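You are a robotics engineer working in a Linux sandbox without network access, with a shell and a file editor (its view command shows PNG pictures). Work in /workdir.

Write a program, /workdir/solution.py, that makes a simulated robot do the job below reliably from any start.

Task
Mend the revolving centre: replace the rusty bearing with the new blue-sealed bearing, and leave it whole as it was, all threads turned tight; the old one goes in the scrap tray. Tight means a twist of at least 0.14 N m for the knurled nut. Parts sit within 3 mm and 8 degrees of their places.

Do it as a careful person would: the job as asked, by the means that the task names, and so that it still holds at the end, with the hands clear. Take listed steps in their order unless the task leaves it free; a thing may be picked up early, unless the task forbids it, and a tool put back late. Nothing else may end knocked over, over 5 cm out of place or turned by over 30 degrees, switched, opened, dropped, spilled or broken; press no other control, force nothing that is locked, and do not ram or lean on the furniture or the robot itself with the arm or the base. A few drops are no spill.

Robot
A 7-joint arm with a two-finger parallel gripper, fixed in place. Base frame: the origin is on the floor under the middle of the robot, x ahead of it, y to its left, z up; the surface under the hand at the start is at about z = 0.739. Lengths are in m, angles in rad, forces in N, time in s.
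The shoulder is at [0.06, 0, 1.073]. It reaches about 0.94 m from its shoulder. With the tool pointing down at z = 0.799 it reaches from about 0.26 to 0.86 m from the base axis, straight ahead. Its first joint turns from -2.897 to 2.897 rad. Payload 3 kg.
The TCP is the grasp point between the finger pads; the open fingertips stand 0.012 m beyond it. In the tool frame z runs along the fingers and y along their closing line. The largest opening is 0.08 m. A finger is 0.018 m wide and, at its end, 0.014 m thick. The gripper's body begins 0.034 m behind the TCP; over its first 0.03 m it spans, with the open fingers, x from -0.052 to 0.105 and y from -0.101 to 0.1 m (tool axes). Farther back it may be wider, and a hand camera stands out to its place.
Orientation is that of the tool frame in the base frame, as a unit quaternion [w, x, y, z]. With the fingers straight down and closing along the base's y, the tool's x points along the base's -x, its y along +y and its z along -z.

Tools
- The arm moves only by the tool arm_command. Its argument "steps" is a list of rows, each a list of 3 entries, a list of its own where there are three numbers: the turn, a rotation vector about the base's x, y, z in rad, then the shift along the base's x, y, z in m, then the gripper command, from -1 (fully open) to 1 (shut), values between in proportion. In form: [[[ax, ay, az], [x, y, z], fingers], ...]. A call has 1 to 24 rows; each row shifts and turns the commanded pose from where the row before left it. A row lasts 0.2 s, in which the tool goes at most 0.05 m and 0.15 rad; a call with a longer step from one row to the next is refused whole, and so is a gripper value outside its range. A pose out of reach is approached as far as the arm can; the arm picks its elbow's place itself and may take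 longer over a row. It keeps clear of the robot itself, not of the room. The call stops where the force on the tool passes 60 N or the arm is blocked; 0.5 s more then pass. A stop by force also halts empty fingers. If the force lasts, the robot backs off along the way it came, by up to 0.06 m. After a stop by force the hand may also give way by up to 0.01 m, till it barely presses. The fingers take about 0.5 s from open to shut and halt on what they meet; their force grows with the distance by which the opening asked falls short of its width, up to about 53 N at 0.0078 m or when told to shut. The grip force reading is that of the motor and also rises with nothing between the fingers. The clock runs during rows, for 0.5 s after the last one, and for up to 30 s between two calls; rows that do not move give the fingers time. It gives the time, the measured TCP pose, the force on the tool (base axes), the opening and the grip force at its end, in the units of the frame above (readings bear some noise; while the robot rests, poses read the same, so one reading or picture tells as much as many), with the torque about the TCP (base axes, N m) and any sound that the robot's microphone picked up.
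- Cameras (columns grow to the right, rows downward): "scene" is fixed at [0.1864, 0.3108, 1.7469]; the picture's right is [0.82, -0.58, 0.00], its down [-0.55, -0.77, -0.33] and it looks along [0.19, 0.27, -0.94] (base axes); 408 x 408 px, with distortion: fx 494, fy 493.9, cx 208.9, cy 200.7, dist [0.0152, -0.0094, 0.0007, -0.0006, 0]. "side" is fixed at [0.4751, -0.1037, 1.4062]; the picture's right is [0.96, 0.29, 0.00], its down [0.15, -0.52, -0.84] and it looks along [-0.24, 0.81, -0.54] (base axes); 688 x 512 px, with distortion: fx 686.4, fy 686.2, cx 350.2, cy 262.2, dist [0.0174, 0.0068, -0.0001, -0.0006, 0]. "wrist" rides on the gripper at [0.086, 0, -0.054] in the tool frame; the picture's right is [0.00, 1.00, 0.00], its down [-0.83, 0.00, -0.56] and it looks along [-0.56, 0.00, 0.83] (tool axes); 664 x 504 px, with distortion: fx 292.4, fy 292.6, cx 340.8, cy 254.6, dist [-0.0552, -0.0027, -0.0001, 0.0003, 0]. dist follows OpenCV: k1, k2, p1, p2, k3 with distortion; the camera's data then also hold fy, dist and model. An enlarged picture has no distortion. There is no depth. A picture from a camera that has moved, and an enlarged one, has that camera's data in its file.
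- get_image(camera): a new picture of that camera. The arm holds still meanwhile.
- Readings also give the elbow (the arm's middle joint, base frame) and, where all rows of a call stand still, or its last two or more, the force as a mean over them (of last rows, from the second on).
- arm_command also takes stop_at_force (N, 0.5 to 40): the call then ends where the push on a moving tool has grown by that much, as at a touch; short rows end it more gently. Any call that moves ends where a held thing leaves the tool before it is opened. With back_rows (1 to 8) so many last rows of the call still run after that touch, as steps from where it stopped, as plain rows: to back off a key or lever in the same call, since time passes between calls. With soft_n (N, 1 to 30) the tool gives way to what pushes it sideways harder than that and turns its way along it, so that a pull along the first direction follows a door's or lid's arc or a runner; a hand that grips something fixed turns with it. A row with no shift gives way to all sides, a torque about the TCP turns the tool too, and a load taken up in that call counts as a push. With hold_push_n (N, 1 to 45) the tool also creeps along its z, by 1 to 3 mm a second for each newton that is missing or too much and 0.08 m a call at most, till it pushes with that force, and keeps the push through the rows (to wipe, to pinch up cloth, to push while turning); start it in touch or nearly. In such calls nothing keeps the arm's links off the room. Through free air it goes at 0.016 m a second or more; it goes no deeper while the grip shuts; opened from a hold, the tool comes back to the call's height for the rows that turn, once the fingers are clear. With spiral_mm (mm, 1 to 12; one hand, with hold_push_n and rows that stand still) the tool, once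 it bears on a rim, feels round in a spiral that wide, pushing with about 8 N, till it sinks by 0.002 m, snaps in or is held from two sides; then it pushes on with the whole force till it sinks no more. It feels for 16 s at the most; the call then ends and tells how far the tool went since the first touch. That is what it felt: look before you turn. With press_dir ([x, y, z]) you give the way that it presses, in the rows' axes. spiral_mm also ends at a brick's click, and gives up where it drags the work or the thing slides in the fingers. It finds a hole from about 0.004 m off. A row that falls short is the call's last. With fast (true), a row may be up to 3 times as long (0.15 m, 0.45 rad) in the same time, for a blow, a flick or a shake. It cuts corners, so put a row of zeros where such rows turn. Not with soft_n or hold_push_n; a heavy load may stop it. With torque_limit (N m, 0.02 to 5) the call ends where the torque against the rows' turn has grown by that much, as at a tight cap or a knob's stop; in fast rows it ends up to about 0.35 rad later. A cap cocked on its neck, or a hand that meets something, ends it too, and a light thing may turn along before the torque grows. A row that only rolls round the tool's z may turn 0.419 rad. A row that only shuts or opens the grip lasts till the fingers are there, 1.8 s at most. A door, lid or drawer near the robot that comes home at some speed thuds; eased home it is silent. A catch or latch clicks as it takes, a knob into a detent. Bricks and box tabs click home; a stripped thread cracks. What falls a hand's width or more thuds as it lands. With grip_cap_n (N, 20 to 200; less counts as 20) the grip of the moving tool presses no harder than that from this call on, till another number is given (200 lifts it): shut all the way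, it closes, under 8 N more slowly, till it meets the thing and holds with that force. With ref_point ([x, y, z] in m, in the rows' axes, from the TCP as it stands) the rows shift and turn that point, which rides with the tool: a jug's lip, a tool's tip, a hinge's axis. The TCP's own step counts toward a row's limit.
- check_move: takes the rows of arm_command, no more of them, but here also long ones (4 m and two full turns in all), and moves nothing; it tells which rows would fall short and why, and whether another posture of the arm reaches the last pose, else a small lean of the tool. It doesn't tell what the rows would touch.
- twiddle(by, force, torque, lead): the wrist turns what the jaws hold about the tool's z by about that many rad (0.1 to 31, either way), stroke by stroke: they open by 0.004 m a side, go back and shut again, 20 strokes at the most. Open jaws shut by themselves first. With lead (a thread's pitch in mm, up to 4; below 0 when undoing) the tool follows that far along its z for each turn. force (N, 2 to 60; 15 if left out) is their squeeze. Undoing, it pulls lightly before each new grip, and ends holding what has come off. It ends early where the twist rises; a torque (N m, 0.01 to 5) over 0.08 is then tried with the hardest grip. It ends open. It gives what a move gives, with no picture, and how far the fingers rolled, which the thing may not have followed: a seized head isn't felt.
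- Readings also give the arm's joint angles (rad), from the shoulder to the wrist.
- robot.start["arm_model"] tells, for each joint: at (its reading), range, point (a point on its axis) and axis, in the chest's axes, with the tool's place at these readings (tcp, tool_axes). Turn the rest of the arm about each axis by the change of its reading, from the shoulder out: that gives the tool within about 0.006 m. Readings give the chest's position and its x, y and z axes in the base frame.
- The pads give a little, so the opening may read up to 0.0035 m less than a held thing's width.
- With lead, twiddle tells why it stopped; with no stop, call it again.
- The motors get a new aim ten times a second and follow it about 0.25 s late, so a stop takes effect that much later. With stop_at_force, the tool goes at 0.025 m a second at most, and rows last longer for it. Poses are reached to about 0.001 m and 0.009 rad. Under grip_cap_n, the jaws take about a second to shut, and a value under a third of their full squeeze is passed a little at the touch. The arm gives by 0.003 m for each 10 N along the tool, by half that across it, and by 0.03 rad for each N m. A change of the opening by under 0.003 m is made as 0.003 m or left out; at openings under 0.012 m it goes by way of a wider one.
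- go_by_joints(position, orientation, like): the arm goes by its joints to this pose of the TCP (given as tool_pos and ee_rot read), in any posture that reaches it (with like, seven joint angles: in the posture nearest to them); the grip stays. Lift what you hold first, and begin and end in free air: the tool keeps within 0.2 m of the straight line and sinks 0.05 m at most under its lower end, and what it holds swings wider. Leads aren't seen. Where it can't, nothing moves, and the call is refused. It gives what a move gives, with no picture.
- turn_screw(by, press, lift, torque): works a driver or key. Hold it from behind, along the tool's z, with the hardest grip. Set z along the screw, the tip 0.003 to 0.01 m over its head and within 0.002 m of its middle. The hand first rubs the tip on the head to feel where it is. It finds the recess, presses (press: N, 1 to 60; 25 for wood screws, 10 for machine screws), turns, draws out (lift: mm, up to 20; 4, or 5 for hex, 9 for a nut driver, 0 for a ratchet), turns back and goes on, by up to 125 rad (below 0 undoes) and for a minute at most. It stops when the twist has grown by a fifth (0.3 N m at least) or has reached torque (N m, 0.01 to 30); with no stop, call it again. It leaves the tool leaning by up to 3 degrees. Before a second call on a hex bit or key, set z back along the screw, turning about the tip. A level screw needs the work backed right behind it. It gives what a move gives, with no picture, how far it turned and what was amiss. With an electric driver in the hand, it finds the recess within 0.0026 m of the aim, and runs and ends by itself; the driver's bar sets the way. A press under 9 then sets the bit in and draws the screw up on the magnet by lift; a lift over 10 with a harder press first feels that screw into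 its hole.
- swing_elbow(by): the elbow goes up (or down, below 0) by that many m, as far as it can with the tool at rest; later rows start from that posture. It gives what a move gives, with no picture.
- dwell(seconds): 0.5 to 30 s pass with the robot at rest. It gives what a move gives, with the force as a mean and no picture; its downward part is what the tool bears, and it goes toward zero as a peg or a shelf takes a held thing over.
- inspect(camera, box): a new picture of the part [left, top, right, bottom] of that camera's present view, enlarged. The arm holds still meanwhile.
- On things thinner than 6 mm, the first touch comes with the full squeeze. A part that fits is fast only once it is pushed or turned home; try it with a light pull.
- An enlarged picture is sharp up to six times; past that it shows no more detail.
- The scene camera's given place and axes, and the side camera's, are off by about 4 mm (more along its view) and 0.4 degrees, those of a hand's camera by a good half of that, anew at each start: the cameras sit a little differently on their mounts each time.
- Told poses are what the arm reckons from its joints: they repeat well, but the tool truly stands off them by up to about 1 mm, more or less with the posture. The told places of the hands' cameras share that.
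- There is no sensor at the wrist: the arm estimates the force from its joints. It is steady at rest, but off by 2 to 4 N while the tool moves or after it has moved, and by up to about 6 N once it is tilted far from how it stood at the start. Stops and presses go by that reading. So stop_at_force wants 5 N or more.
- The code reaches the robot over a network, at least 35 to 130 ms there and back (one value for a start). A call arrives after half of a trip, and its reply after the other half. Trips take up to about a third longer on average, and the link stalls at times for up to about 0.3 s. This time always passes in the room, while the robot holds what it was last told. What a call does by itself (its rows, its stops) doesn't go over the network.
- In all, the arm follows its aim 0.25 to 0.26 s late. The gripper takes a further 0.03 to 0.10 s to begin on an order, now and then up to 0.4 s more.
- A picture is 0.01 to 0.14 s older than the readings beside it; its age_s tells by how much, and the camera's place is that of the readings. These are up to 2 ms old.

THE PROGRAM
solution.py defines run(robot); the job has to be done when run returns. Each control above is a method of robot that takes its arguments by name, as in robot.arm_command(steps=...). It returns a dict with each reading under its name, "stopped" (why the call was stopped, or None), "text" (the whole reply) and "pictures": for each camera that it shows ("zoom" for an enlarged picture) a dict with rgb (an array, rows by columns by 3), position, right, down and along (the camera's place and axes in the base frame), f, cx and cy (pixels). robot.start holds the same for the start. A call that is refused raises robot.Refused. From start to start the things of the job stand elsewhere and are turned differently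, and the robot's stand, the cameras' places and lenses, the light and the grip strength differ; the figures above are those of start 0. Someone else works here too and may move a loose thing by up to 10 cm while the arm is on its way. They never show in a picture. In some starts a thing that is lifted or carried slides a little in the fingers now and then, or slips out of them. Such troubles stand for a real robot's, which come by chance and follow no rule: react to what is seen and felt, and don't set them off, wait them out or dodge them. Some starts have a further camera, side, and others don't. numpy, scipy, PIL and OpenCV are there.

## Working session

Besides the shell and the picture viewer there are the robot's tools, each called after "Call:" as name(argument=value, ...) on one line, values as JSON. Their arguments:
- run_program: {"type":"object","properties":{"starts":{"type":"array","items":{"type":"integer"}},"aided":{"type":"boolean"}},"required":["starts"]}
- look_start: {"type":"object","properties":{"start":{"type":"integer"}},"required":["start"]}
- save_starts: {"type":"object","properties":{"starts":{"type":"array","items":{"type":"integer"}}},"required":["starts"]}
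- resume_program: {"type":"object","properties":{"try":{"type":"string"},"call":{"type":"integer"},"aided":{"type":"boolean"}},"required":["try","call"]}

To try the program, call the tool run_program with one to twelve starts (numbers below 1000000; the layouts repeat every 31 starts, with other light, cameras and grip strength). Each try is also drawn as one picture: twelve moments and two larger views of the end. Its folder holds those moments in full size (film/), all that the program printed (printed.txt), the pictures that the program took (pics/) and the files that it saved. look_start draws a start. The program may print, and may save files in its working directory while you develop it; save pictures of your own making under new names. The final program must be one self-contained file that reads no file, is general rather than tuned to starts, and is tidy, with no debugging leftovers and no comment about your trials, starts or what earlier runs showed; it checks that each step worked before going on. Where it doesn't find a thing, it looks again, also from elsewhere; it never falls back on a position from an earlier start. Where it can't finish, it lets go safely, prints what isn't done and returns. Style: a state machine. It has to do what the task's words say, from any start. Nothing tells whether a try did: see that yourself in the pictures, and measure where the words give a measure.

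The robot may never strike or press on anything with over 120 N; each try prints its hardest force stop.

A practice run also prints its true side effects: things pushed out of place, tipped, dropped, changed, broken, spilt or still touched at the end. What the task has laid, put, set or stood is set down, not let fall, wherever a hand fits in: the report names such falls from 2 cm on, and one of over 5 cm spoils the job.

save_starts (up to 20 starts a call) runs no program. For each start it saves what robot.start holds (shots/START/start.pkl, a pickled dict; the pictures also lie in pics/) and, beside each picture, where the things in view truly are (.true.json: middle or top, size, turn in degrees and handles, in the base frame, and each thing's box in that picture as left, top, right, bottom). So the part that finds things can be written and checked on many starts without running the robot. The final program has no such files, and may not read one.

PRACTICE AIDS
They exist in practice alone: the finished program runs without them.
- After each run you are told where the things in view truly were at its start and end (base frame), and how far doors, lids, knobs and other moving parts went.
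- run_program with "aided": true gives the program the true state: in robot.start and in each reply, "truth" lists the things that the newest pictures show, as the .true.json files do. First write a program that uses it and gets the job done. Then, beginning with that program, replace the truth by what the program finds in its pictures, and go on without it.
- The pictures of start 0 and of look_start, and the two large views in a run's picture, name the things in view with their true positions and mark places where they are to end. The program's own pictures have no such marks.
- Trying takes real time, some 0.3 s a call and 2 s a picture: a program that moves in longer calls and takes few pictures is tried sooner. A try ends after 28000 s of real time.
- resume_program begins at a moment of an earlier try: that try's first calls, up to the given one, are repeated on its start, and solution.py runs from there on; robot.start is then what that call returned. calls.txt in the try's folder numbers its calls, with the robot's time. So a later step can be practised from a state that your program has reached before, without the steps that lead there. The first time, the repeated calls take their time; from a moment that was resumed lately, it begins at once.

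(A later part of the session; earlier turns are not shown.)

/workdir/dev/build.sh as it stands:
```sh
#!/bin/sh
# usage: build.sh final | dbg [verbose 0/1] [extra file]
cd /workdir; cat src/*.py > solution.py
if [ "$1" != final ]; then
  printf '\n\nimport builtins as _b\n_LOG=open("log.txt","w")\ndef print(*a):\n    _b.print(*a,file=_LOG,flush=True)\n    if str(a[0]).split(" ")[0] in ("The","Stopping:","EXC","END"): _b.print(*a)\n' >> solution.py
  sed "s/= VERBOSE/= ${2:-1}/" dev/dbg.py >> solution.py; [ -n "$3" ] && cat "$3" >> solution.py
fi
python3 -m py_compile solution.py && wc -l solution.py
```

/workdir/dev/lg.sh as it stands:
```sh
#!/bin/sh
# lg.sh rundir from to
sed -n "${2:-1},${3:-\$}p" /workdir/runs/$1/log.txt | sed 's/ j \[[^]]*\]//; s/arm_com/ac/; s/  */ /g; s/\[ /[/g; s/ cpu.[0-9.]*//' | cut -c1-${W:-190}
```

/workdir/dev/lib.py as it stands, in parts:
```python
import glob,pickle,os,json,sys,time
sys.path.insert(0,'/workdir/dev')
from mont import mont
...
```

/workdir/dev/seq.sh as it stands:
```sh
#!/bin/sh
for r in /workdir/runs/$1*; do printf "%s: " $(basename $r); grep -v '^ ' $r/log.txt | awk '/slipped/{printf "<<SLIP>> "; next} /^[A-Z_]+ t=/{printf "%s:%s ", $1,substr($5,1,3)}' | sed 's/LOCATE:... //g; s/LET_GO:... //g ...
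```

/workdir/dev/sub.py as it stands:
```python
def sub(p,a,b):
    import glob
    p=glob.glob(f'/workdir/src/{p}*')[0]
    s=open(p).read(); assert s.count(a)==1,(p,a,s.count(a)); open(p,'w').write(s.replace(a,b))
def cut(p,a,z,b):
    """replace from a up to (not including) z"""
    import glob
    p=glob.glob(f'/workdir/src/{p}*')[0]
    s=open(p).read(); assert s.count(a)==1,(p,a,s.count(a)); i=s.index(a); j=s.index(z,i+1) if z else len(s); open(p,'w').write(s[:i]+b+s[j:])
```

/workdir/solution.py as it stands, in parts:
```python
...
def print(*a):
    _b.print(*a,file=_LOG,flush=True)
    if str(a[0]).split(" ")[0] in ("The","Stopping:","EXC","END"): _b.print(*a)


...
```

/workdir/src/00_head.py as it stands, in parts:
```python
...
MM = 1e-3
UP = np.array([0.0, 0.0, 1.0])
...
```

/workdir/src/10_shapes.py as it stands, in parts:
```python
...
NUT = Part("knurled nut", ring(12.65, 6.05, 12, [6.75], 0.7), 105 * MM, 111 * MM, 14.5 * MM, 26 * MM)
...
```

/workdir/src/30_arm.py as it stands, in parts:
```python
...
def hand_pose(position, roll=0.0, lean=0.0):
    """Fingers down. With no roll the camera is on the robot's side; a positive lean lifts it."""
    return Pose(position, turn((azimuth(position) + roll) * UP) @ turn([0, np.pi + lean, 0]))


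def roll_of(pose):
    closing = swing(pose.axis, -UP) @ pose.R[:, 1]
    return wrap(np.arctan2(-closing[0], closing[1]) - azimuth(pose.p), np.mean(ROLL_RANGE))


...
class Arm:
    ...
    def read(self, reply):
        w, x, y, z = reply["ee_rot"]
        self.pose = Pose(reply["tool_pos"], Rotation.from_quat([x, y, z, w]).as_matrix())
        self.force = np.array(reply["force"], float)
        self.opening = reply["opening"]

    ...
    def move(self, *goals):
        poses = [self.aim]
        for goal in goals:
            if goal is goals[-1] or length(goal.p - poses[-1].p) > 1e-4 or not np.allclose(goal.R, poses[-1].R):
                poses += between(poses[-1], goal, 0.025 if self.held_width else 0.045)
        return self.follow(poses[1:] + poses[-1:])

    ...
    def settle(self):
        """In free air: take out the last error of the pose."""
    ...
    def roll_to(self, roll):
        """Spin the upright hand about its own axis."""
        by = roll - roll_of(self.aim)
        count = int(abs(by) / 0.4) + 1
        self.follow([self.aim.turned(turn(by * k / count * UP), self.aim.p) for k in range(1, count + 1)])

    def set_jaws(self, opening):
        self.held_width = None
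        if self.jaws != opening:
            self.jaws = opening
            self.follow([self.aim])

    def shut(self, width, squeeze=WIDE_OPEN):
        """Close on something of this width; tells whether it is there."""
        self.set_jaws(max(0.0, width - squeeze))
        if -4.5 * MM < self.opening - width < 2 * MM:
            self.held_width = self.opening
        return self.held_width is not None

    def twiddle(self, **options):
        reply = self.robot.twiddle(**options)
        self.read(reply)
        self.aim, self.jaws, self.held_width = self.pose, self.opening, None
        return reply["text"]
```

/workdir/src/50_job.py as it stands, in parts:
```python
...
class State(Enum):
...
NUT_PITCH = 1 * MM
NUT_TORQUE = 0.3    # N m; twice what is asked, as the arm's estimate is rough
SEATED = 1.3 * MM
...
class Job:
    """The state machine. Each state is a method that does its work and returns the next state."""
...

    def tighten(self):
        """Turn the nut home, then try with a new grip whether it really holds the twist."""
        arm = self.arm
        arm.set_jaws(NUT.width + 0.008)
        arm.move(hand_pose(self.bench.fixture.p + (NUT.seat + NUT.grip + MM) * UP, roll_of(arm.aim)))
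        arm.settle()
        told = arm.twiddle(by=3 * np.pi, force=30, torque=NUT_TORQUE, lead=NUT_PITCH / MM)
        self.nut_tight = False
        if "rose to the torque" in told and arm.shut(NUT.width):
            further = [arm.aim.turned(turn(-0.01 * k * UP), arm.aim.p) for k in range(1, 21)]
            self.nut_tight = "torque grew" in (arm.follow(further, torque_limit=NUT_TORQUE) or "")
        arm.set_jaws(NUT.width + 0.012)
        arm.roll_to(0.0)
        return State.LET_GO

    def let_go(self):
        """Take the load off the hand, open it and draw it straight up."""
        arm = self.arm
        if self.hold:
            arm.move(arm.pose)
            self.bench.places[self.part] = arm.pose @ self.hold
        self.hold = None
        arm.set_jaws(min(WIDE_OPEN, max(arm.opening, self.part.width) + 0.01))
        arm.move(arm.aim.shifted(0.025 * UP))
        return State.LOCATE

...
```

```bash
cd /workdir && for s in 2 17; do grep -A22 '^TIGHTEN' runs/023_start$s/log.txt | sed 's/  */ /g; s/lag \[[^]]*\]//' | cut -c1-420; done
```

```text
TIGHTEN t=481 c=339 cpu=26 knurled nut FITTED true [ 0.2 0.3 111.3] tilt 0 @481
 . 340 arm_com 1 t482.3 [ -0.5 0.5 144.8]  F [-0.7 -0.8 0.5] Tz 0.01 o33.9 g0 j [ 1. 0.7 -0. 1.5 0. 0.9 -0. ] 
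 . 341 arm_com 2 t483.3 [ -0.5 0.1 120.8]  F [-1.3 0. 0.4] Tz 0.12 o33.9 g0 j [ 1. 0.8 -0. 1.5 0. 0.9 -0. ] 
 . 342 arm_com 1 t484.0 [ -0.5 0.1 121. ]  F [-1.3 0. 0.5] Tz 0.11 o33.9 g0 j [ 1. 0.8 -0. 1.5 0. 0.9 -0. ] 
 . 343 arm_com 1 t484.9 [ 0.8 -0. 120.5]  F [-0.4 -0.6 0.8] Tz 0.08 o33.9 g0 j [ 1. 0.8 -0. 1.5 0. 0.9 -0. ] 
 . 344 arm_com 1 t485.6 [ -0.6 0.4 120.8]  F [-0.9 -0.5 0.4] Tz 0.12 o33.9 g0 j [ 1. 0.8 -0. 1.5 0. 0.9 -0. ] 
 . 345 arm_com 1 t486.4 [ -0.4 0.2 120.6]  F [-0.4 -0.5 -0.4] Tz 0.14 o33.9 g0 j [ 1. 0.8 -0. 1.5 0. 0.9 -0. ] 
 . 346 twiddle 0 t555.5 [ 0.3 0.2 119.9]  F [-0.8 -1. -0.3] Tz 0.00 o38.9 g0 j [ 0.6 0.9 0.5 1.4 -0.5 1. -1.9] fingers rolled: 6.667 | strokes: 9 | stopped: the twist at the wrist rose to the torque asked for
The yaw after twiddle 79.0
 . 348 arm_com 1 t556.5 [ 0.3 0.2 119.9]  F [-0.7 -0.7 -0.3] Tz -0.01 o24.6 g53 j [ 0.6 0.9 0.5 1.4 -0.5 1. -1.9] 
 . 349 arm_com 20 t557.7 [ 0.3 0.2 119.9]  F [-0.6 -1. -0.1] Tz 0.04 o24.6 g53 j [ 0.6 0.9 0.5 1.4 -0.5 1. -1.9] stopped in row 3: the torque grew by the amount asked; the commanded pose is now the measured one
 . 350 arm_com 1 t558.6 [ 0.3 0.2 119.9]  F [-0.5 -1. -0.1] Tz -0.01 o37.8 g0 j [ 0.6 0.9 0.5 1.4 -0.5 1. -1.9] 
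 . 351 arm_com 6 t560.4 [ 0.2 -0. 120.3]  F [-0.3 -1.1 0.2] Tz 0.14 o37.8 g0 j [ 0.8 0.8 0.1 1.5 -0.1 0.9 0.1] 
 . 352 arm_com 1 t561.3 [ -0. 0.3 120.3]  F [-0.3 -1.1 0.4] Tz 0.07 o24.3 g53 j [ 0.8 0.8 0.1 1.5 -0.1 0.9 0.1] 
 . 353 arm_com 8 t563.5 [ 0.1 0.3 120.2]  F [ 0.6 -0.8 1.1] Tz 0.38 o24.5 g53 j [ 0.8 0.8 0.1 1.5 -0.1 0.9 0.2] 
 . 354 dwell 0 t564.5 [ 0.1 0.3 120.2]  F [ 0.4 -0.7 1.2] Tz 0.31 o24.5 g53 j [ 0.8 0.8 0.1 1.5 -0.1 0.9 0.2] 
 . 356 arm_com 1 t565.5 [ 0.1 0.3 120.2]  F [-0.3 -0.2 1.3] Tz 0.08 o37.4 g0 j [ 0.8 0.8 0.1 1.5 -0.1 0.9 0.2] 
 . 357 dwell 0 t566.6 [ 0.1 0.3 120.2]  F [-0.4 -0.2 1.4] Tz 0.08 o37.4 g0 j [ 0.8 0.8 0.1 1.5 -0.1 0.9 0.2] 
The residual twist 0.23 yaw 79.0
LET_GO t=567 c=357 cpu=26 knurled nut FITTED true [ 0.2 0.3 111.3] tilt 0 @567
 . 358 arm_com 1 t567.5 [ 0.1 0.3 120.2]  F [-0.4 -0.1 1.4] Tz 0.08 o47.5 g0 j [ 0.8 0.8 0.1 1.5 -0.1 0.9 0.2] 
 . 359 arm_com 2 t568.5 [ 0.4 0.6 144.4]  F [0. 0.5 0.4] Tz 0.00 o47.5 g0 j [ 0.8 0.7 0.1 1.5 -0.1 0.9 0.2] 
LOCATE t=568 c=359 cpu=26 knurled nut FITTED true [ 0.2 0.3 111.3] tilt 0 @568
TIGHTEN t=531 c=365 cpu=39 knurled nut FITTED true [ -0.3 0.5 111.1] tilt 0 @531
 . 366 arm_com 1 t532.9 [ -0.2 0.1 142.7]  F [-0.9 0.8 1.3] Tz -0.20 o34.2 g0 j [ 1.4 1. 0.3 1.1 -0.2 1.1 0.1] 
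 . 367 arm_com 2 t534.0 [ -0.2 -0.1 120.7]  F [0. 1.1 0.1] Tz 0.03 o34.2 g0 j [ 1.4 1. 0.3 1.1 -0.2 1.1 0.1] 
 . 368 twiddle 0 t545.9 [ -0.2 -0.1 120.6]  F [-0.3 0.8 0.9] Tz -0.25 o38.9 g0 j [ 1.4 1. 0.2 1.1 -0.2 1.1 0.2] fingers rolled: 0.017 | strokes: 2 | stopped: the twist at the wrist rose to the torque asked for
The yaw after twiddle -169.0
 . 370 arm_com 1 t547.0 [ -0.1 -0.1 120.6]  F [0. 0.9 0.8] Tz -0.24 o24.5 g56 j [ 1.4 1. 0.2 1.1 -0.2 1.1 0.2] 
 . 371 arm_com 20 t549.4 [ -0.2 -0.1 120.6]  F [0.1 0.8 0.5] Tz -0.22 o24.5 g56 j [ 1.4 1. 0.2 1.1 -0.2 1.1 0.2] stopped in row 7: the torque grew by the amount asked; the commanded pose is now the measured one
 . 372 arm_com 1 t550.4 [ -0.2 -0.1 120.6]  F [-0.2 1. 0.6] Tz -0.28 o38.2 g0 j [ 1.4 1. 0.2 1.1 -0.2 1.1 0.2] 
 . 373 arm_com 1 t551.2 [ -0.5 -0. 120.8]  F [-0.3 0. 0.2] Tz -0.14 o38.2 g0 j [ 1.4 1. 0.3 1.1 -0.2 1.1 0.1] 
 . 374 arm_com 1 t552.2 [ -0.1 -0.1 120.7]  F [-0.2 0. -0.2] Tz -0.15 o24.5 g56 j [ 1.4 1. 0.3 1.1 -0.2 1.1 0.1] 
 . 375 arm_com 8 t554.4 [ -0.1 0.3 120.7]  F [ 1.1 -0.4 0.9] Tz 0.90 o24.5 g56 j [ 1.4 1. 0.2 1.1 -0.2 1.1 0.2] 
 . 376 dwell 0 t555.4 [ -0.1 0.3 120.7]  F [ 0.5 1.6 -0.2] Tz 0.74 o24.5 g56 j [ 1.4 1. 0.2 1.1 -0.2 1.1 0.2] 
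 . 378 arm_com 1 t556.5 [ -0.1 0.3 120.7]  F [-0.9 0.3 0.1] Tz -0.10 o38.2 g0 j [ 1.4 1. 0.2 1.1 -0.2 1.1 0.2] 
 . 379 dwell 0 t557.7 [ -0.1 0.3 120.7]  F [-0.9 0.1 0.1] Tz -0.10 o38.2 g0 j [ 1.4 1. 0.2 1.1 -0.2 1.1 0.2] 
The residual twist 0.84 yaw -171.0
LET_GO t=558 c=379 cpu=39 knurled nut FITTED true [ -0.3 0.5 111.1] tilt 0 @558
 . 380 arm_com 1 t558.7 [ -0.1 0.3 120.7]  F [-0.9 0.1 0.3] Tz -0.08 o48.2 g0 j [ 1.4 1. 0.2 1.1 -0.2 1.1 0.2] 
 . 381 arm_com 2 t559.7 [ -0.1 -0.2 145.8]  F [ 0.5 0. -0.1] Tz -0.17 o48.2 g0 j [ 1.4 1. 0.2 1.1 -0.2 1.1 0.2] 
LOCATE t=560 c=381 cpu=39 knurled nut FITTED true [ -0.3 0.5 111.1] tilt 0 @560
 . 382 arm_com 3 t560.9 [ -0.1 -0.1 142.5]  F [-0.1 -0.3 1.1] Tz -0.08 o79.9 g0 j [ 1.4 1. 0.3 1.1 -0.2 1.1 0.1] 
 fit v67 measure 0.74 mid [ 0.1 0.3 111.2] tilt 0.4 tool [-0.6 0. 37.4] true [ -0.3 0.5 111.1] tilt 0 @561 cpu 0.2
LOCATE t=561 c=383 cpu=39 head FITTED true [ -81.3 -139.5 40.1] tilt 0 @561
 . 384 arm_com 6 t563.4 [ -81.5 -140.4 115.5]  F [0.4 1.1 0.6] Tz 0.01 o79.9 g0 j [ 1.3 0.6 0.3 1.9 -0.3 0.7 0.2] 
```

```bash
cd /workdir && cat > /tmp/ed.py <<'EOF'
import sys; sys.path.insert(0,'/workdir/dev')
from sub import *
cut('50','    def tighten(self','    def let_go(self','''    def tighten(self):
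        """Turn the nut home. Then wind the wrist up against it, and measure the twist that letting go releases."""
        arm = self.arm
        arm.set_jaws(NUT.width + 0.008)
        arm.move(hand_pose(self.bench.fixture.p + (NUT.seat + NUT.grip) * UP, roll_of(arm.aim)))
        arm.settle()
        arm.twiddle(by=2 * np.pi, force=30, torque=2 * NUT_TWIST, lead=NUT_PITCH / MM)
        arm.roll_to(0.8)
        arm.roll_to(0.2)
        arm.shut(NUT.width)
        slack = arm.twist
        for _ in range(12):
            arm.roll_to(roll_of(arm.aim) - 0.015)
            if arm.twist - slack > 2 * NUT_TWIST:
                break
        wound = arm.twist
        arm.set_jaws(NUT.width + 0.012)
        self.nut_tight = min(wound - slack, wound - arm.twist) > 1.15 * NUT_TWIST
        return State.LET_GO

''')
sub('50','NUT_TORQUE = 0.3    # N m; twice what is asked, as the arm\'s estimate is rough','NUT_TWIST = 0.14    # N m')
sub('30','''        self.opening = reply["opening"]''','''        self.twist = reply["torque"][2]
        self.opening = reply["opening"]''')
sub('30','''        reply = self.robot.twiddle(**options)
        self.read(reply)
        self.aim, self.jaws, self.held_width = self.pose, self.opening, None
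        return reply["text"]
''','''        self.read(self.robot.twiddle(**options))
        self.aim, self.jaws, self.held_width = self.pose, self.opening, None
''')
EOF
python3 /tmp/ed.py; cat > dev/twist.py <<'EOF'


_tight = Job.tighten
def _tight2(s):
    R = []; rd = s.arm.read
    s.arm.read = lambda r: (rd(r), R.append((r['torque'][2], r['opening'])))
    r = _tight(s); del s.arm.read
    print('The twists', [t for t, o in R if o < 0.027], 'open', R[-1][0], s.nut_tight)
    return r
Job.tighten = _tight2
EOF
dev/build.sh dbg 1 dev/twist.py
```

```text
1484 solution.py
```

Call:
run_program(starts=[13,26,22,0,11,16,4,15,18,19,20,21], aided=true)

```text
start 13: the program ran to its end; ended at 543 s after 374 calls; force stops 0; side effects: none; picture: runs/029_start13/film.png
truly, at the start (base frame, m): blue-sealed bearing middle [0.215, 0.596, 0.742], turned 13.0 degrees; centre head middle [0.054, 0.706, 0.843], turned -8.0 degrees; scrap top [0.357, 0.706, 0.742], turned -8.0 degrees
truly, at the end (base frame, m): blue-sealed bearing middle [0.054, 0.706, 0.809], turned 59.0 degrees; centre head middle [0.054, 0.707, 0.843], turned 23.0 degrees; rusty bearing middle [0.359, 0.713, 0.748], turned 1.0 degrees; scrap top [0.357, 0.706, 0.742], turned -8.0 degrees; scrap tray middle [0.357, 0.706, 0.753], turned -8.0 degrees
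The twists [-0.07, -0.05, -0.14, 0.24] open 0.07 True
The revolving centre is mended.
END t=543 left 0 fixture [ 54.3 706.1 736.6]

start 26: the program ran to its end; ended at 640 s after 442 calls; force stops 0; side effects: none; picture: runs/029_start26/film.png
truly, at the start (base frame, m): blue-sealed bearing middle [0.348, 0.759, 0.741], turned 49.0 degrees; centre head middle [0.155, 0.794, 0.842], turned -34.0 degrees; scrap top [0.425, 0.657, 0.741], turned -34.0 degrees
truly, at the end (base frame, m): blue-sealed bearing middle [0.155, 0.794, 0.808], turned 94.0 degrees; centre head middle [0.155, 0.794, 0.842], turned 28.0 degrees; rusty bearing middle [0.43, 0.663, 0.747], turned -57.0 degrees; scrap top [0.425, 0.657, 0.741], turned -34.0 degrees; scrap tray middle [0.425, 0.657, 0.752], turned -34.0 degrees
The twists [0.09, 0.28, 0.25, 0.22, 0.54] open 0.02 True
The revolving centre is mended.
END t=640 left 0 fixture [155.1 793.3 735.8]

start 22: the program ran to its end; ended at 567 s after 401 calls; force stops 0; side effects: none; picture: runs/029_start22/film.png
truly, at the start (base frame, m): blue-sealed bearing middle [0.556, 0.32, 0.75], turned -159.0 degrees; centre head middle [0.587, 0.49, 0.851], turned -78.0 degrees; scrap top [0.664, 0.322, 0.75], turned -81.0 degrees
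truly, at the end (base frame, m): blue-sealed bearing middle [0.587, 0.49, 0.817], turned -119.0 degrees; centre head middle [0.587, 0.49, 0.851], turned -36.0 degrees; rusty bearing middle [0.665, 0.326, 0.756], turned -61.0 degrees; scrap top [0.663, 0.322, 0.75], turned -81.0 degrees; scrap tray middle [0.663, 0.322, 0.761], turned -81.0 degrees; centre leaflet middle [0.842, 0.43, 0.877], turned -84.0 degrees
The knurled nut slipped out of the fingers.
The twists [-0.11, 0.06, 0.01, 0.0, 0.05, 0.37] open -0.05 True
The revolving centre is mended.
END t=567 left 0 fixture [586.7 490.3 743.5]

start 0: the program ran to its end; ended at 558 s after 406 calls; force stops 0; side effects: none; picture: runs/029_start0/film.png
truly, at the start (base frame, m): blue-sealed bearing middle [0.473, 0.544, 0.745], turned 137.0 degrees; centre head middle [0.395, 0.627, 0.846], turned -53.0 degrees; scrap top [0.328, 0.523, 0.745], turned -44.0 degrees
truly, at the end (base frame, m): thrust washer middle [0.395, 0.627, 0.803], turned -53.0 degrees; blue-sealed bearing middle [0.395, 0.628, 0.812], turned 143.0 degrees; centre head middle [0.395, 0.628, 0.846], turned -47.0 degrees; rusty bearing middle [0.327, 0.523, 0.751], turned -52.0 degrees; scrap top [0.328, 0.523, 0.745], turned -44.0 degrees; scrap tray middle [0.328, 0.523, 0.756], turned -44.0 degrees
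The head slipped out of the fingers.
The twists [0.19, 0.41, 0.45, 0.44, 0.44, 0.58] open 0.11 True
The revolving centre is mended.
END t=558 left 0 fixture [394.6 628.3 740.3]

start 11: the program ran to its end; ended at 603 s after 410 calls; force stops 0; side effects: none; picture: runs/029_start11/film.png
truly, at the start (base frame, m): blue-sealed bearing middle [0.499, 0.538, 0.749], turned 89.0 degrees; centre head middle [0.417, 0.608, 0.85], turned -53.0 degrees; scrap top [0.631, 0.394, 0.749], turned -53.0 degrees
truly, at the end (base frame, m): blue-sealed bearing middle [0.418, 0.609, 0.816], turned 52.0 degrees; centre head middle [0.418, 0.609, 0.85], turned 13.0 degrees; rusty bearing middle [0.631, 0.398, 0.755], turned -45.0 degrees; scrap top [0.631, 0.394, 0.749], turned -53.0 degrees; scrap tray middle [0.631, 0.394, 0.76], turned -53.0 degrees
The blue-sealed bearing slipped out of the fingers.
The twists [-0.09, 0.13, 0.05, -0.02, 0.01, 0.04, 0.12, 0.18, 0.22] open -0.02 True
The revolving centre is mended.
END t=603 left 0 fixture [416.9 608.5 743.3]

start 16: the program ran to its end; ended at 552 s after 392 calls; force stops 0; side effects: none; picture: runs/029_start16/film.png
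truly, at the start (base frame, m): blue-sealed bearing middle [0.717, -0.011, 0.752], turned 106.0 degrees; centre head middle [0.725, 0.174, 0.853], turned -102.0 degrees; scrap top [0.702, -0.128, 0.752], turned -102.0 degrees
truly, at the end (base frame, m): blue-sealed bearing middle [0.726, 0.174, 0.819], turned 65.0 degrees; centre head middle [0.725, 0.174, 0.853], turned -39.0 degrees; rusty bearing middle [0.705, -0.127, 0.758], turned -127.0 degrees; scrap top [0.702, -0.128, 0.752], turned -102.0 degrees; scrap tray middle [0.702, -0.128, 0.763], turned -102.0 degrees; centre leaflet middle [0.948, 0.005, 0.878], turned -98.0 degrees
The spacer slipped out of the fingers.
The twists [-0.08, 0.11, 0.24] open -0.04 True
The revolving centre is mended.
END t=552 left 0 fixture [724.8 175.  746.4]

start 4: the program ran to its end; ended at 626 s after 441 calls; force stops 0; side effects: none; picture: runs/029_start4/film.png
truly, at the start (base frame, m): blue-sealed bearing middle [0.475, 0.527, 0.756], turned -157.0 degrees; centre head middle [0.422, 0.692, 0.857], turned -54.0 degrees; scrap top [0.631, 0.474, 0.756], turned -54.0 degrees
truly, at the end (base frame, m): blue-sealed bearing middle [0.422, 0.692, 0.823], turned -146.0 degrees; centre head middle [0.422, 0.692, 0.857], turned 13.0 degrees; rusty bearing middle [0.633, 0.476, 0.762], turned -48.0 degrees; scrap top [0.631, 0.474, 0.756], turned -54.0 degrees; scrap tray middle [0.631, 0.474, 0.767], turned -54.0 degrees
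The spacer slipped out of the fingers.
The twists [-0.02, 0.13, 0.12, 0.41] open 0.07 True
The revolving centre is mended.
END t=626 left 0 fixture [422.7 692.3 751.5]

start 15: the program ran to its end; ended at 540 s after 380 calls; force stops 0; side effects: none; picture: runs/029_start15/film.png
truly, at the start (base frame, m): blue-sealed bearing middle [0.215, 0.564, 0.748], turned -161.0 degrees; centre head middle [0.329, 0.716, 0.849], turned -48.0 degrees; scrap top [0.473, 0.611, 0.748], turned 94.0 degrees
truly, at the end (base frame, m): blue-sealed bearing middle [0.328, 0.716, 0.815], turned -166.0 degrees; centre head middle [0.329, 0.716, 0.849], turned -16.0 degrees; rusty bearing middle [0.478, 0.613, 0.754], turned -61.0 degrees; scrap top [0.473, 0.611, 0.748], turned 94.0 degrees; scrap tray middle [0.473, 0.611, 0.759], turned 94.0 degrees
The twists [-0.1, 0.01, 0.03, 0.08, 0.05, 0.3] open -0.01 True
The revolving centre is mended.
END t=540 left 0 fixture [328.8 715.8 742.2]

start 18: the program ran to its end; ended at 533 s after 375 calls; force stops 0; side effects: none; picture: runs/029_start18/film.png
truly, at the start (base frame, m): blue-sealed bearing middle [0.675, 0.303, 0.738], turned 143.0 degrees; centre head middle [0.615, 0.485, 0.839], turned -77.0 degrees; scrap top [0.53, 0.273, 0.738], turned -21.0 degrees
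truly, at the end (base frame, m): thrust washer middle [0.615, 0.485, 0.796], turned -78.0 degrees; blue-sealed bearing middle [0.615, 0.485, 0.805], turned -174.0 degrees; centre head middle [0.615, 0.485, 0.839], turned -26.0 degrees; rusty bearing middle [0.53, 0.275, 0.744], turned -88.0 degrees; scrap top [0.53, 0.273, 0.738], turned -21.0 degrees; scrap tray middle [0.53, 0.273, 0.749], turned -21.0 degrees; centre leaflet middle [0.82, 0.454, 0.865], turned -86.0 degrees
The head slipped out of the fingers.
The red-sealed bearing slipped out of the fingers.
The blue-sealed bearing slipped out of the fingers.
The twists [0.11, 0.45] open 0.16 True
The head slipped out of the fingers.
The revolving centre is mended.
END t=533 left 0 fixture [615.9 484.6 733. ]

start 19: the program ran to its end; ended at 508 s after 357 calls; force stops 0; side effects: none; picture: runs/029_start19/film.png
truly, at the start (base frame, m): blue-sealed bearing middle [0.245, 0.684, 0.745], turned 8.0 degrees; centre head middle [0.18, 0.756, 0.846], turned -34.0 degrees; scrap top [0.376, 0.638, 0.745], turned 102.0 degrees; scrap tray middle [0.376, 0.638, 0.756], turned 102.0 degrees
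truly, at the end (base frame, m): blue-sealed bearing middle [0.18, 0.756, 0.812], turned 0.0 degrees; centre head middle [0.18, 0.756, 0.846], turned 29.0 degrees; rusty bearing middle [0.382, 0.637, 0.751], turned -52.0 degrees; scrap top [0.379, 0.637, 0.745], turned 102.0 degrees; scrap tray middle [0.379, 0.637, 0.756], turned 102.0 degrees
The twists [-0.16, -0.07, 0.39] open 0.08 True
The revolving centre is mended.
END t=508 left 0 fixture [179.7 755.3 739.9]

start 20: the program ran to its end; ended at 807 s after 543 calls; force stops 0; side effects: none; picture: runs/029_start20/film.png
truly, at the start (base frame, m): blue-sealed bearing middle [0.346, 0.624, 0.752], turned 69.0 degrees; centre head middle [0.321, 0.753, 0.853], turned -41.0 degrees; scrap top [0.574, 0.587, 0.752], turned -41.0 degrees
truly, at the end (base frame, m): blue-sealed bearing middle [0.321, 0.753, 0.819], turned 75.0 degrees; centre head middle [0.321, 0.753, 0.853], turned -8.0 degrees; rusty bearing middle [0.58, 0.591, 0.758], turned -70.0 degrees; scrap top [0.574, 0.587, 0.752], turned -41.0 degrees; scrap tray middle [0.574, 0.587, 0.763], turned -41.0 degrees
The spacer slipped out of the fingers.
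The twists [0.02, 0.11, 0.07, 0.05, 0.12, 0.44] open 0.0 True
The revolving centre is mended.
END t=807 left 0 fixture [321.5 752.3 745.9]

start 21: the program ran to its end; ended at 572 s after 395 calls; force stops 0; side effects: none; picture: runs/029_start21/film.png
truly, at the start (base frame, m): blue-sealed bearing middle [0.419, 0.67, 0.742], turned -98.0 degrees; centre head middle [0.301, 0.757, 0.843], turned -44.0 degrees; scrap top [0.545, 0.577, 0.742], turned -44.0 degrees
truly, at the end (base frame, m): blue-sealed bearing middle [0.302, 0.757, 0.809], turned -87.0 degrees; centre head middle [0.301, 0.757, 0.843], turned 20.0 degrees; rusty bearing middle [0.549, 0.581, 0.748], turned -65.0 degrees; scrap top [0.545, 0.577, 0.742], turned -44.0 degrees; scrap tray middle [0.545, 0.577, 0.753], turned -44.0 degrees
The twists [0.09, 0.33, 0.33, 0.39] open 0.14 True
The revolving centre is mended.
END t=572 left 0 fixture [301.9 757.2 736.4]
```

```bash
cd /workdir && cp -r src /tmp/src_v2 && dev/seq.sh 029
```

```text
029_start0: -hea <<SLIP>> SEARCH:hea GRIP:hea SET_DOWN:hea -knu -red -spa -rus +blu +spa +red +knu +hea OK
029_start11: -hea -knu -red -spa -rus GRIP:blu OFFER_UP:blu <<SLIP>> +blu +spa GRIP:red OFFER_UP:red SET_DOWN:red +red +knu SEARCH:hea +hea OK
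029_start13: -hea -knu -red -spa -rus +blu +spa +red +knu +hea OK
029_start15: -hea -knu -red -spa -rus +blu +spa +red +knu +hea OK
029_start16: -hea -knu -red -spa -rus +blu GRIP:spa OFFER_UP:spa <<SLIP>> SEARCH:spa +spa +red +knu +hea OK
029_start18: -hea <<SLIP>> -knu -red <<SLIP>> -spa -rus GRIP:blu OFFER_UP:blu <<SLIP>> +blu +spa +red +knu GRIP:hea OFFER_UP:hea <<SLIP>> +hea OK
029_start19: -hea -knu -red -spa -rus +blu +spa +red +knu +hea OK
029_start20: -hea -knu -red -spa -rus +blu GRIP:spa OFFER_UP:spa <<SLIP>> SEARCH:spa GRIP:spa SET_DOWN:spa +spa +red GRIP:knu OFFER_UP:knu RUN_DOWN:knu GRIP:knu UNSCREW:knu PULL_OFF:knu SET_DOWN:knu +knu +hea OK
029_start21: -hea -knu -red -spa -rus +blu +spa +red +knu +hea OK
029_start22: -hea -knu -red -spa -rus +blu +spa +red GRIP:knu OFFER_UP:knu <<SLIP>> GRIP:knu SEARCH:knu +knu +hea OK
029_start26: -hea -knu -red -spa -rus GRIP:blu GRIP:blu GRIP:blu GRIP:blu GRIP:blu GRIP:blu GRIP:blu SET_DOWN:blu +blu +spa +red +knu +hea OK
029_start4: -hea -knu -red -spa -rus +blu GRIP:spa OFFER_UP:spa <<SLIP>> SEARCH:spa GRIP:spa SET_DOWN:spa +spa +red +knu +hea OK
```

```bash
cd /workdir && n=$(grep -n '^LOCATE.*blue' runs/029_start26/log.txt | head -1 | cut -d: -f1); W=260 dev/lg.sh 029_start26 $n $((n+75))
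```

```text
LOCATE t=232 c=159 blue-sealed bearing FITTED true [192.9 -34.3 5.2] tilt 0 @232
 . 160 ac 6 t234.3 [182.3 -62.2 99.6] lag [-0.2 -0.7 0.4] F [0.9 1.4 -0.2] Tz -0.04 o80.0 g0 
 . 161 ac 4 t235.7 [182.4 -62. 81.2] lag [-0.3 -0.9 -0.1] F [0.4 1. -0.6] Tz 0.09 o80.0 g0 
 fit v28 measure 0.82 mid [192.2 -34.9 5.7] tilt 0.1 tool [-29.4 0.1 81.2] true [192.9 -34.3 5.2] tilt 0 @236
GRIP t=236 c=162 blue-sealed bearing FITTED true [192.9 -34.3 5.2] tilt 0 @236
 . 163 ac 10 t239.4 [193.9 -35.8 35.8] lag [-0.9 -0.6 0.6] F [-0.1 2.3 0.4] Tz 0.00 o58.0 g0 
 . 164 ac 1 t240.4 [192.7 -36.4 36.3] lag [-0.3 -0.4 0.5] F [0.3 0.7 -0.6] Tz -0.02 o58.0 g0 
 . 165 ac 5 t242.0 [192.7 -36.2 13.9] lag [0.3 -0.2 0.5] F [-0.3 1.9 -0.1] Tz -0.06 o58.0 g0 
 . 166 ac 1 t243.4 [192.7 -36.1 13.9] lag [0.3 -0.3 0.5] F [-0.5 1.9 -0.7] Tz -0.06 o41.0 g34 
 fit v29 measure_hold 0.04 mid [191.2 -32.7 5.6] tilt 3.0 tool [-0.8 -0.3 14.9] true [191.9 -35.3 5.2] tilt 0 @243
LET_GO t=243 c=167 blue-sealed bearing FITTED true [191.9 -35.3 5.2] tilt 0 @243
 . 168 ac 2 t245.0 [192.7 -36.1 13.9] lag [0. 0. 0.] F [-0.5 1.9 -0.8] Tz -0.06 o41.0 g33 
 . 169 ac 1 t245.9 [192.7 -36.1 13.9] lag [0. 0. 0.] F [-0.4 1.9 -0.8] Tz -0.08 o52.1 g0 
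 . 170 ac 2 t246.9 [193.1 -36. 39.1] lag [-0.4 -0.1 -0.2] F [-0.5 1.1 -1.3] Tz 0.01 o52.1 g0 
LOCATE t=247 c=170 blue-sealed bearing FITTED true [191.9 -35.3 5.2] tilt 0 @247
 . 171 ac 11 t249.9 [181.8 -62.4 82.2] lag [-0.2 -0.5 -0.5] F [0.6 0.8 -1. ] Tz 0.08 o80.0 g0 
 fit v30 measure 0.85 mid [191.8 -35. 5.5] tilt 0.0 tool [-29.7 0. 82.3] true [191.9 -35.3 5.2] tilt 0 @250
GRIP t=250 c=172 blue-sealed bearing FITTED true [191.9 -35.3 5.2] tilt 0 @250
 . 173 ac 10 t253.7 [192.6 -35.8 35.8] lag [-0. -0.7 0.4] F [0. 0.6 0.5] Tz 0.06 o58.0 g0 
 . 174 ac 1 t254.5 [192.6 -36.4 36.7] lag [-0.1 -0.6 -0.3] F [0.4 1.1 -0.6] Tz 0.06 o58.0 g0 
 . 175 ac 5 t256.1 [192.9 -36.7 14.7] lag [-0.3 0.2 -0.5] F [-1.1 -0.6 0.6] Tz 0.15 o58.0 g0 
 . 176 ac 1 t257.5 [192.9 -36.8 14.5] lag [-0.3 0.3 -0.3] F [-1.2 -0.7 0.6] Tz 0.16 o41.0 g34 
 fit v31 measure_hold 0.04 mid [188.8 -28.7 4. ] tilt 3.3 tool [-5.3 0.1 17.9] true [191.9 -35.3 5.2] tilt 0 @258
LET_GO t=258 c=177 blue-sealed bearing FITTED true [191.9 -35.3 5.2] tilt 0 @258
 . 178 ac 2 t259.0 [192.9 -36.8 14.5] lag [0. 0. 0.] F [-1.2 -0.6 0.7] Tz 0.16 o41.0 g34 
 . 179 ac 1 t260.0 [192.9 -36.7 14.5] lag [0. -0.1 0. ] F [-1.1 -0.7 0.6] Tz 0.16 o52.1 g0 
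 . 180 ac 2 t261.0 [192.7 -36.2 39.8] lag [0.2 -0.6 -0.3] F [-0.8 1. -0.2] Tz 0.06 o52.1 g0 
LOCATE t=261 c=180 blue-sealed bearing FITTED true [191.9 -35.3 5.2] tilt 0 @261
 . 181 ac 10 t263.7 [181.5 -62.7 81.4] lag [-0.3 -0.3 0.1] F [0.1 0.5 -0.3] Tz -0.05 o80.0 g0 
 fit v32 measure 0.86 mid [191.4 -34.9 5.6] tilt 0.0 tool [-29.4 0. 81.8] true [191.9 -35.3 5.2] tilt 0 @264
GRIP t=264 c=182 blue-sealed bearing FITTED true [191.9 -35.3 5.2] tilt 0 @264
 . 183 ac 10 t267.4 [192.3 -36.6 36.9] lag [-0.1 0.1 -0.6] F [-0.1 0.7 0.8] Tz -0.05 o58.0 g0 
 . 184 ac 5 t269.0 [192.4 -36.6 15.4] lag [-0.2 0.1 -1.1] F [0. 0.8 0.1] Tz 0.04 o58.0 g0 
 . 185 ac 1 t270.4 [192.3 -36.8 15. ] lag [-0.1 0.3 -0.7] F [0.1 0.6 0.3] Tz 0.02 o41.0 g34 
 fit v33 measure_hold 0.10 mid [191.7 -35. 5.9] tilt 3.4 tool [1.2 -0.3 14.7] true [191.9 -35.3 5.2] tilt 0 @270
LET_GO t=270 c=186 blue-sealed bearing FITTED true [191.9 -35.3 5.2] tilt 0 @270
 . 187 ac 2 t271.9 [192.3 -36.8 15. ] lag [0. 0. 0.] F [0.1 0.5 0.3] Tz 0.03 o41.0 g34 
 . 188 ac 1 t272.9 [192.3 -36.8 15. ] lag [0. 0. 0.] F [0.1 0.5 0.3] Tz 0.02 o52.1 g0 
 . 189 ac 2 t273.8 [192.2 -37.1 40.4] lag [0.1 0.3 -0.4] F [-0.5 1.5 -0.1] Tz -0.07 o52.1 g0 
LOCATE t=274 c=189 blue-sealed bearing FITTED true [191.9 -35.3 5.2] tilt 0 @274
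 . 190 ac 10 t276.5 [180.9 -62.9 82.1] lag [-0. -0. -0.5] F [0.5 1.7 -1.2] Tz -0.16 o80.0 g0 
 fit v34 measure 0.85 mid [191.1 -35.1 5.5] tilt 0.1 tool [-29.4 0.3 82.7] true [191.9 -35.3 5.2] tilt 0 @276
GRIP t=276 c=191 blue-sealed bearing FITTED true [191.9 -35.3 5.2] tilt 0 @276
 . 192 ac 10 t280.5 [192.6 -37.2 36.9] lag [-0.7 0.6 -0.7] F [-1.2 1.3 0.1] Tz -0.03 o58.0 g0 
 . 193 ac 1 t281.2 [191.3 -36.5 35.7] lag [0.2 0.3 0. ] F [-1. 1.3 -0.3] Tz -0.05 o58.0 g0 
 . 194 ac 1 t282.0 [192.7 -36.8 36. ] lag [-0.3 0.1 0.6] F [-1.2 1.5 -1.2] Tz -0.12 o58.0 g0 
 . 195 ac 1 t282.8 [191.4 -36.5 36.7] lag [-0. -0. -0.3] F [-0.6 2.2 -1.5] Tz -0.06 o58.0 g0 
 . 196 ac 1 t283.6 [192.5 -36.9 35.7] lag [-0.2 0.2 0.2] F [-0.9 2.3 -1.3] Tz -0.01 o58.0 g0 
 . 197 ac 5 t285.2 [192.3 -37.1 13.9] lag [-0.4 0.5 0.3] F [-1. 0.6 0.5] Tz -0.02 o58.0 g0 
 . 198 ac 1 t286.7 [192.2 -36.7 14.3] lag [-0.3 0.1 -0.1] F [0. 0.6 0.1] Tz 0.01 o41.0 g34 
 fit v35 measure_hold 0.03 mid [187.6 -26.9 3.6] tilt 4.8 tool [-6.9 -0.1 18.4] true [191.9 -35.3 5.2] tilt 0 @287
LET_GO t=287 c=199 blue-sealed bearing FITTED true [191.9 -35.3 5.2] tilt 0 @287
 . 200 ac 2 t288.2 [192.2 -36.7 14.3] lag [0. 0. 0.] F [-0.2 0.6 0.1] Tz 0.03 o41.0 g34 
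 . 201 ac 1 t289.1 [192.2 -36.7 14.3] lag [0. 0. 0.] F [-0.2 0.7 0. ] Tz 0.03 o52.1 g0 
 . 202 ac 2 t290.1 [192.9 -36.4 39.3] lag [-0.7 -0.3 0. ] F [-0.3 1.4 0.1] Tz 0.05 o52.1 g0 
LOCATE t=290 c=202 blue-sealed bearing FITTED true [191.9 -35.3 5.2] tilt 0 @290
 . 203 ac 11 t293.1 [180.6 -63.3 82. ] lag [-0. 0.2 -0.5] F [-1.6 1.3 -1.7] Tz -0.07 o80.0 g0 
 fit v36 measure 0.83 mid [191.3 -35.3 5.5] tilt 0.1 tool [-30.5 -0.3 82.3] true [191.9 -35.3 5.2] tilt 0 @293
GRIP t=293 c=204 blue-sealed bearing FITTED true [191.9 -35.3 5.2] tilt 0 @293
 . 205 ac 10 t296.8 [191.6 -36.6 35.6] lag [0.5 -0.2 0.6] F [-1.4 0.2 -0.6] Tz 0.01 o58.0 g0 
 . 206 ac 1 t297.6 [191.9 -36.9 36.2] lag [0.6 -0.1 0.5] F [-1.1 0.5 -1.2] Tz -0.02 o58.0 g0 
 . 207 ac 5 t299.1 [191.7 -37.1 14.5] lag [0.4 0.3 -0.3] F [0.6 1.3 0.5] Tz 0.03 o58.0 g0 
 . 208 ac 1 t300.1 [191.7 -37.2 14.4] lag [0.4 0.4 -0.2] F [0.3 1.3 0.4] Tz 0.03 o41.0 g34 
 fit v37 measure_hold 0.06 mid [189.8 -33.4 5.3] tilt 2.8 tool [-1.3 -0.1 15.5] true [190.9 -35.3 5.2] tilt 0 @300
LET_GO t=300 c=209 blue-sealed bearing FITTED true [190.9 -35.3 5.2] tilt 0 @300
 . 210 ac 2 t301.6 [191.7 -37.2 14.4] lag [0. 0. 0.] F [0.2 1.3 0.4] Tz 0.04 o41.0 g34 
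 . 211 ac 1 t302.6 [191.8 -37.2 14.4] lag [-0.1 0. 0. ] F [0.3 1.4 0.5] Tz 0.03 o52.1 g0 
 . 212 ac 2 t303.7 [191.4 -37.5 39.7] lag [0.3 0.3 -0.3] F [-0.3 1.3 -0.1] Tz 0.01 o52.1 g0 
LOCATE t=304 c=212 blue-sealed bearing FITTED true [190.9 -35.3 5.2] tilt 0 @304
 . 213 ac 10 t306.4 [180.8 -63.9 81.7] lag [-0. 0.6 -0.1] F [-0.2 1. -1.7] Tz -0.05 o80.0 g0 
 fit v38 measure 0.85 mid [190.7 -35.4 5.4] tilt 0.1 tool [-30.6 0.7 81.9] true [190.9 -35.3 5.2] tilt 0 @306
GRIP t=306 c=214 blue-sealed bearing FITTED true [190.9 -35.3 5.2] tilt 0 @306
 . 215 ac 10 t310.3 [191. -37.7 36.6] lag [0.5 0.7 -0.5] F [-0.1 1.3 -0.7] Tz -0.05 o58.0 g0 
 . 216 ac 1 t311.1 [191.2 -36.7 36.1] lag [0.6 0.3 -0.3] F [-0.9 0.3 -0.3] Tz 0.01 o58.0 g0 
 . 217 ac 5 t312.7 [191.3 -36.4 14.6] lag [0.2 -0.6 -0.5] F [-0.6 1. -0.1] Tz 0.08 o58.0 g0 
 . 218 ac 1 t314.2 [190.9 -37.4 14.6] lag [0.6 0.4 -0.5] F [-0.4 2.5 2.6] Tz 0.06 o41.0 g34 
```

```bash
cd /workdir && n=$(grep -n '^OFFER_UP.*knurled' runs/029_start20/log.txt | head -1 | cut -d: -f1); W=200 dev/lg.sh 029_start20 $n $((n+32)); echo ...;  n=$(grep -n '^UNSCREW' runs/029_start20/log.txt | tail -1 | cut -d: -f1); W=200 dev/lg.sh 029_start20 $((n-20)) $((n+8))
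```

```text
OFFER_UP t=416 c=293 knurled nut FITTED true [-40.5 -220.3 6.1] tilt 0 @416
 . 294 ac 16 t420.4 [-1.2 -1.9 136.2] lag [0.6 -0.1 0.2] F [-0.4 -1.1 -0.4] Tz -0.02 o25.0 g45 
 fit v57 measure_hold 0.83 mid [-0. 0.3 125.9] tilt 0.0 tool [-2.1 0. 16.4] true [-0.5 0.7 126.1] tilt 1 @420
 . 296 ac 2 t421.8 [-0.8 -2.1 134.3] lag [0.1 -0.1 0.2] F [0.4 -1.1 0.7] Tz 0.04 o25.0 g45 
 . 297 ac 6 t423.6 [-0.8 -1.9 127.6] lag [0.1 -0.3 -1.8] F [0.9 0.3 0.7] Tz 0.07 o25.0 g45 stopped in row 6: TOUCH
LET_GO t=424 c=297 knurled nut FITTED true [-0.5 0.7 117.1] tilt 0 @424
 . 298 ac 2 t424.6 [-0.8 -1.9 127.6] lag [0. 0. 0.] F [0.8 0.5 0.6] Tz 0.07 o25.0 g44 
 . 299 ac 1 t425.6 [-0.8 -1.9 127.6] lag [0. 0. 0.] F [0.7 0.1 0.6] Tz 0.07 o35.9 g0 
 . 300 ac 2 t426.6 [-0.7 -1.6 153.3] lag [-0.1 -0.3 -0.7] F [0.3 -0.6 0.4] Tz -0.07 o35.9 g0 
LOCATE t=427 c=300 knurled nut FITTED true [-0.5 0.7 117.1] tilt 0 @427
 . 301 ac 3 t427.9 [-0.5 -0.9 148.1] lag [0.5 0.9 0.2] F [-1.3 -0.6 1.8] Tz 0.08 o79.6 g0 
 fit v58 measure 0.68 mid [0. 0.2 117.3] tilt 0.7 tool [-0.8 0. 36.8] true [-0.5 0.7 117.1] tilt 0 @428
RUN_DOWN t=428 c=302 knurled nut FITTED true [-0.5 0.7 117.1] tilt 0 @428
 . 303 ac 1 t429.1 [-0.5 -0.9 148.1] lag [0.5 0.9 0.2] F [-1.3 -0.5 1.8] Tz 0.08 o37.8 g0 
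 . 304 ac 8 t431.4 [0.4 0.3 148.7] lag [-0.4 -0.3 -0.4] F [-0.3 1.4 0.4] Tz -0.05 o37.8 g0 
 . 305 ac 2 t432.3 [-0.7 -0.4 125.5] lag [0.7 0.4 0.2] F [-0.2 0.9 -0.5] Tz 0.03 o37.8 g0 
 . 306 ac 1 t433.4 [-0.4 -0.5 126.1] lag [0.4 0.5 -0.4] F [-0.5 0.2 -0.5] Tz 0.05 o25.0 g22 
 . 307 ac 2 t434.4 [-0.4 -0.5 126.1] lag [0.4 0.5 -1.4] F [-0.7 -0.3 1.6] Tz 0.06 o25.0 g22 
 . 308 ac 12 t437.4 [0.2 -0.2 125.4] lag [-0.2 0.2 -0.7] F [2.3 -0.1 1.8] Tz 0.03 o25.0 g23 
 . 309 ac 1 t438.4 [-0.4 -0.1 125.2] lag [0.4 0.1 -0.5] F [0.5 0.4 1.4] Tz -0.05 o37.8 g0 
 . 310 ac 12 t441.4 [-0.1 -0.2 125.6] lag [0.1 0.2 -0.9] F [0.2 1.2 0.4] Tz 0.09 o37.8 g0 
 . 311 ac 2 t442.5 [-0.1 -0.3 125.3] lag [0.1 0.3 -0.3] F [0.3 1.5 0.3] Tz 0.06 o37.8 g0 
 . 312 ac 1 t443.5 [-0.3 -0.2 125.3] lag [0.3 0.2 -0.3] F [0.1 2.1 0.4] Tz 0.06 o25.0 g22 
 . 313 ac 2 t444.5 [-0.3 -0.2 125.3] lag [0.3 0.2 -1.3] F [0. 1.8 2.7] Tz 0.06 o25.0 g22 
 . 314 ac 12 t447.5 [0.1 0.2 124.5] lag [-0.1 -0.2 -0.5] F [-0.1 -1. -0.2] Tz 0.00 o25.0 g22 
 . 315 ac 1 t448.5 [0.2 0.2 124.6] lag [-0.2 -0.2 -0.6] F [0.5 -1. -0.6] Tz 0.00 o37.8 g0 
 . 316 ac 12 t451.7 [-0.1 -0.3 124.2] lag [0.1 0.3 -0.2] F [-0.9 -0.2 -0.9] Tz -0.09 o37.8 g0 
 . 317 ac 2 t452.7 [-0.3 -0.2 124.4] lag [0.3 0.2 -0.1] F [-1. -0.1 -0.6] Tz -0.08 o37.8 g0 
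 . 318 ac 1 t453.7 [-0.3 -0.2 124.4] lag [0.3 0.2 -0.1] F [-1. -0.2 -0.6] Tz -0.08 o24.6 g22 
 . 319 ac 2 t454.7 [-0.3 -0.2 124.4] lag [0.3 0.2 -1.1] F [-1.1 -0.5 1.7] Tz -0.08 o24.6 g22 
 . 320 ac 12 t457.7 [0.3 -0.1 123.8] lag [-0.3 0.1 -0.5] F [3.4 -0.8 1.7] Tz -0.13 o25.0 g23 
 . 321 ac 1 t458.7 [-0.5 0. 123.6] lag [0.5 -0. -0.3] F [0.3 0.5 0.4] Tz -0.06 o37.8 g0 
 . 322 ac 12 t461.8 [0.3 0.1 124.2] lag [-0.3 -0.1 -0.9] F [-0.3 0.2 0.8] Tz -0.02 o37.8 g0 
...
 . 355 ac 2 t514.9 [-0.2 -0.3 120.1] lag [0.2 0.3 -1.2] F [0.1 0. 0.5] Tz -0.01 o25.0 g22 
 . 356 ac 3 t516.1 [-0.7 0. 119.9] lag [0.7 -0. -1. ] F [1.4 1.6 -1.7] Tz 0.19 o25.0 g21 
 . 357 ac 1 t517.2 [-0.7 0. 119.8] lag [0.7 -0. -0.9] F [1.3 0.8 -1.3] Tz 0.01 o37.8 g0 
 . 358 ac 5 t518.8 [-0.1 0.2 119.8] lag [0.1 -0.2 -0.9] F [0.2 0.5 0.4] Tz -0.05 o37.8 g0 
LET_GO t=519 c=358 knurled nut FITTED true [-0.5 0.7 111.1] tilt 0 @519
 . 359 ac 2 t519.8 [-0.1 0.1 119.9] lag [0. 0.1 -0.1] F [0.2 0.7 0.3] Tz -0.06 o37.8 g0 
 . 360 ac 1 t520.8 [-0.1 0.1 120. ] lag [0. 0.1 -0.2] F [0.2 0.4 0.7] Tz -0.03 o48.0 g0 
 . 361 ac 2 t521.8 [-0.1 0.3 145.9] lag [0. -0.1 -1.1] F [1.4 1. 2. ] Tz -0.09 o48.0 g0 
LOCATE t=522 c=361 knurled nut FITTED true [-0.5 0.7 111.1] tilt 0 @522
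 . 362 ac 3 t523.0 [-0.1 0.3 143.1] lag [0.1 -0.3 -0.6] F [1.7 0.4 1. ] Tz -0.10 o80.0 g0 
 fit v59 measure 0.72 mid [-0.9 -2. 113.2] tilt 0.1 tool [2.3 -0.2 35.8] true [-0.5 0.7 111.1] tilt 0 @523
GRIP t=523 c=363 knurled nut FITTED true [-0.5 0.7 111.1] tilt 0 @523
 . 364 ac 3 t524.6 [-1.2 -1.6 144.1] lag [0.3 -0.4 -0.4] F [1.7 0.5 1.9] Tz -0.08 o39.8 g0 
 . 365 ac 1 t525.4 [-1.2 -1.6 144. ] lag [0.5 -0.6 -0.7] F [1.8 0.5 1.8] Tz -0.08 o39.8 g0 
 . 366 ac 1 t526.1 [-0.7 -2.6 143.8] lag [0. 0.4 -0.4] F [0.7 0.9 1.6] Tz -0.09 o39.8 g0 
 . 367 ac 1 t527.0 [-1.4 -2.3 144. ] lag [0.4 0.8 -0.4] F [1. 1.7 0.5] Tz -0.09 o39.8 g0 
 . 368 ac 1 t527.8 [-0.4 -1.3 143.2] lag [-0.1 -0.4 0.2] F [1.4 1.6 -0.1] Tz -0.06 o39.8 g0 
 . 369 ac 5 t529.4 [-0.5 -1.8 121. ] lag [-0.4 -0.2 0.7] F [1. 1. 0.5] Tz -0.09 o39.8 g0 
 . 370 ac 1 t530.4 [-0.7 -1.8 121.4] lag [-0.2 -0.2 0.3] F [0.3 1.3 1. ] Tz -0.10 o24.6 g45 
 fit v60 measure_hold 0.75 mid [-0.2 0.2 111.5] tilt 0.0 tool [-1.8 0. 16. ] true [-0.5 0.7 111.1] tilt 0 @530
UNSCREW t=530 c=371 knurled nut FITTED true [-0.5 0.7 111.1] tilt 0 @530
 . 372 ac 8 t533.0 [0.8 1.9 122. ] lag [-1.7 -3.9 -0.3] F [5.7 19. 1.1] Tz 0.02 o24.6 g45 
 . 373 ac 2 t534.6 [-0.4 -1.7 122. ] lag [-0.5 -0.3 0.1] F [0. 1.3 0.9] Tz 0.09 o37.8 g0 
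 . 374 ac 12 t537.6 [-0.6 -1.5 122.2] lag [-0.3 -0.5 -0.1] F [0.4 0.3 0.6] Tz 0.01 o37.8 g0 
 . 375 ac 1 t538.6 [-0. 0. 122.1] lag [-0.9 -2. 0. ] F [3.6 7.6 1.7] Tz 0.03 o25.0 g46 
 . 376 ac 12 t541.6 [-0.1 0. 122.8] lag [-0.8 -2. -0.7] F [3.7 11.8 0.2] Tz -0.08 o25.0 g45 
 . 377 ac 2 t543.3 [-0.6 -1.9 122.5] lag [-0.3 -0.1 0.4] F [0.6 -0.5 1.9] Tz -0.04 o37.8 g0 
 . 378 ac 12 t546.4 [-0.9 -1.2 123.3] lag [0. -0.8 -0.4] F [1.3 0.8 0.2] Tz 0.02 o37.8 g0 
 . 379 ac 1 t547.4 [-0. 0.1 122.7] lag [-0.9 -2.1 0.2] F [4.5 7.8 1.2] Tz 0.01 o25.0 g45 
```

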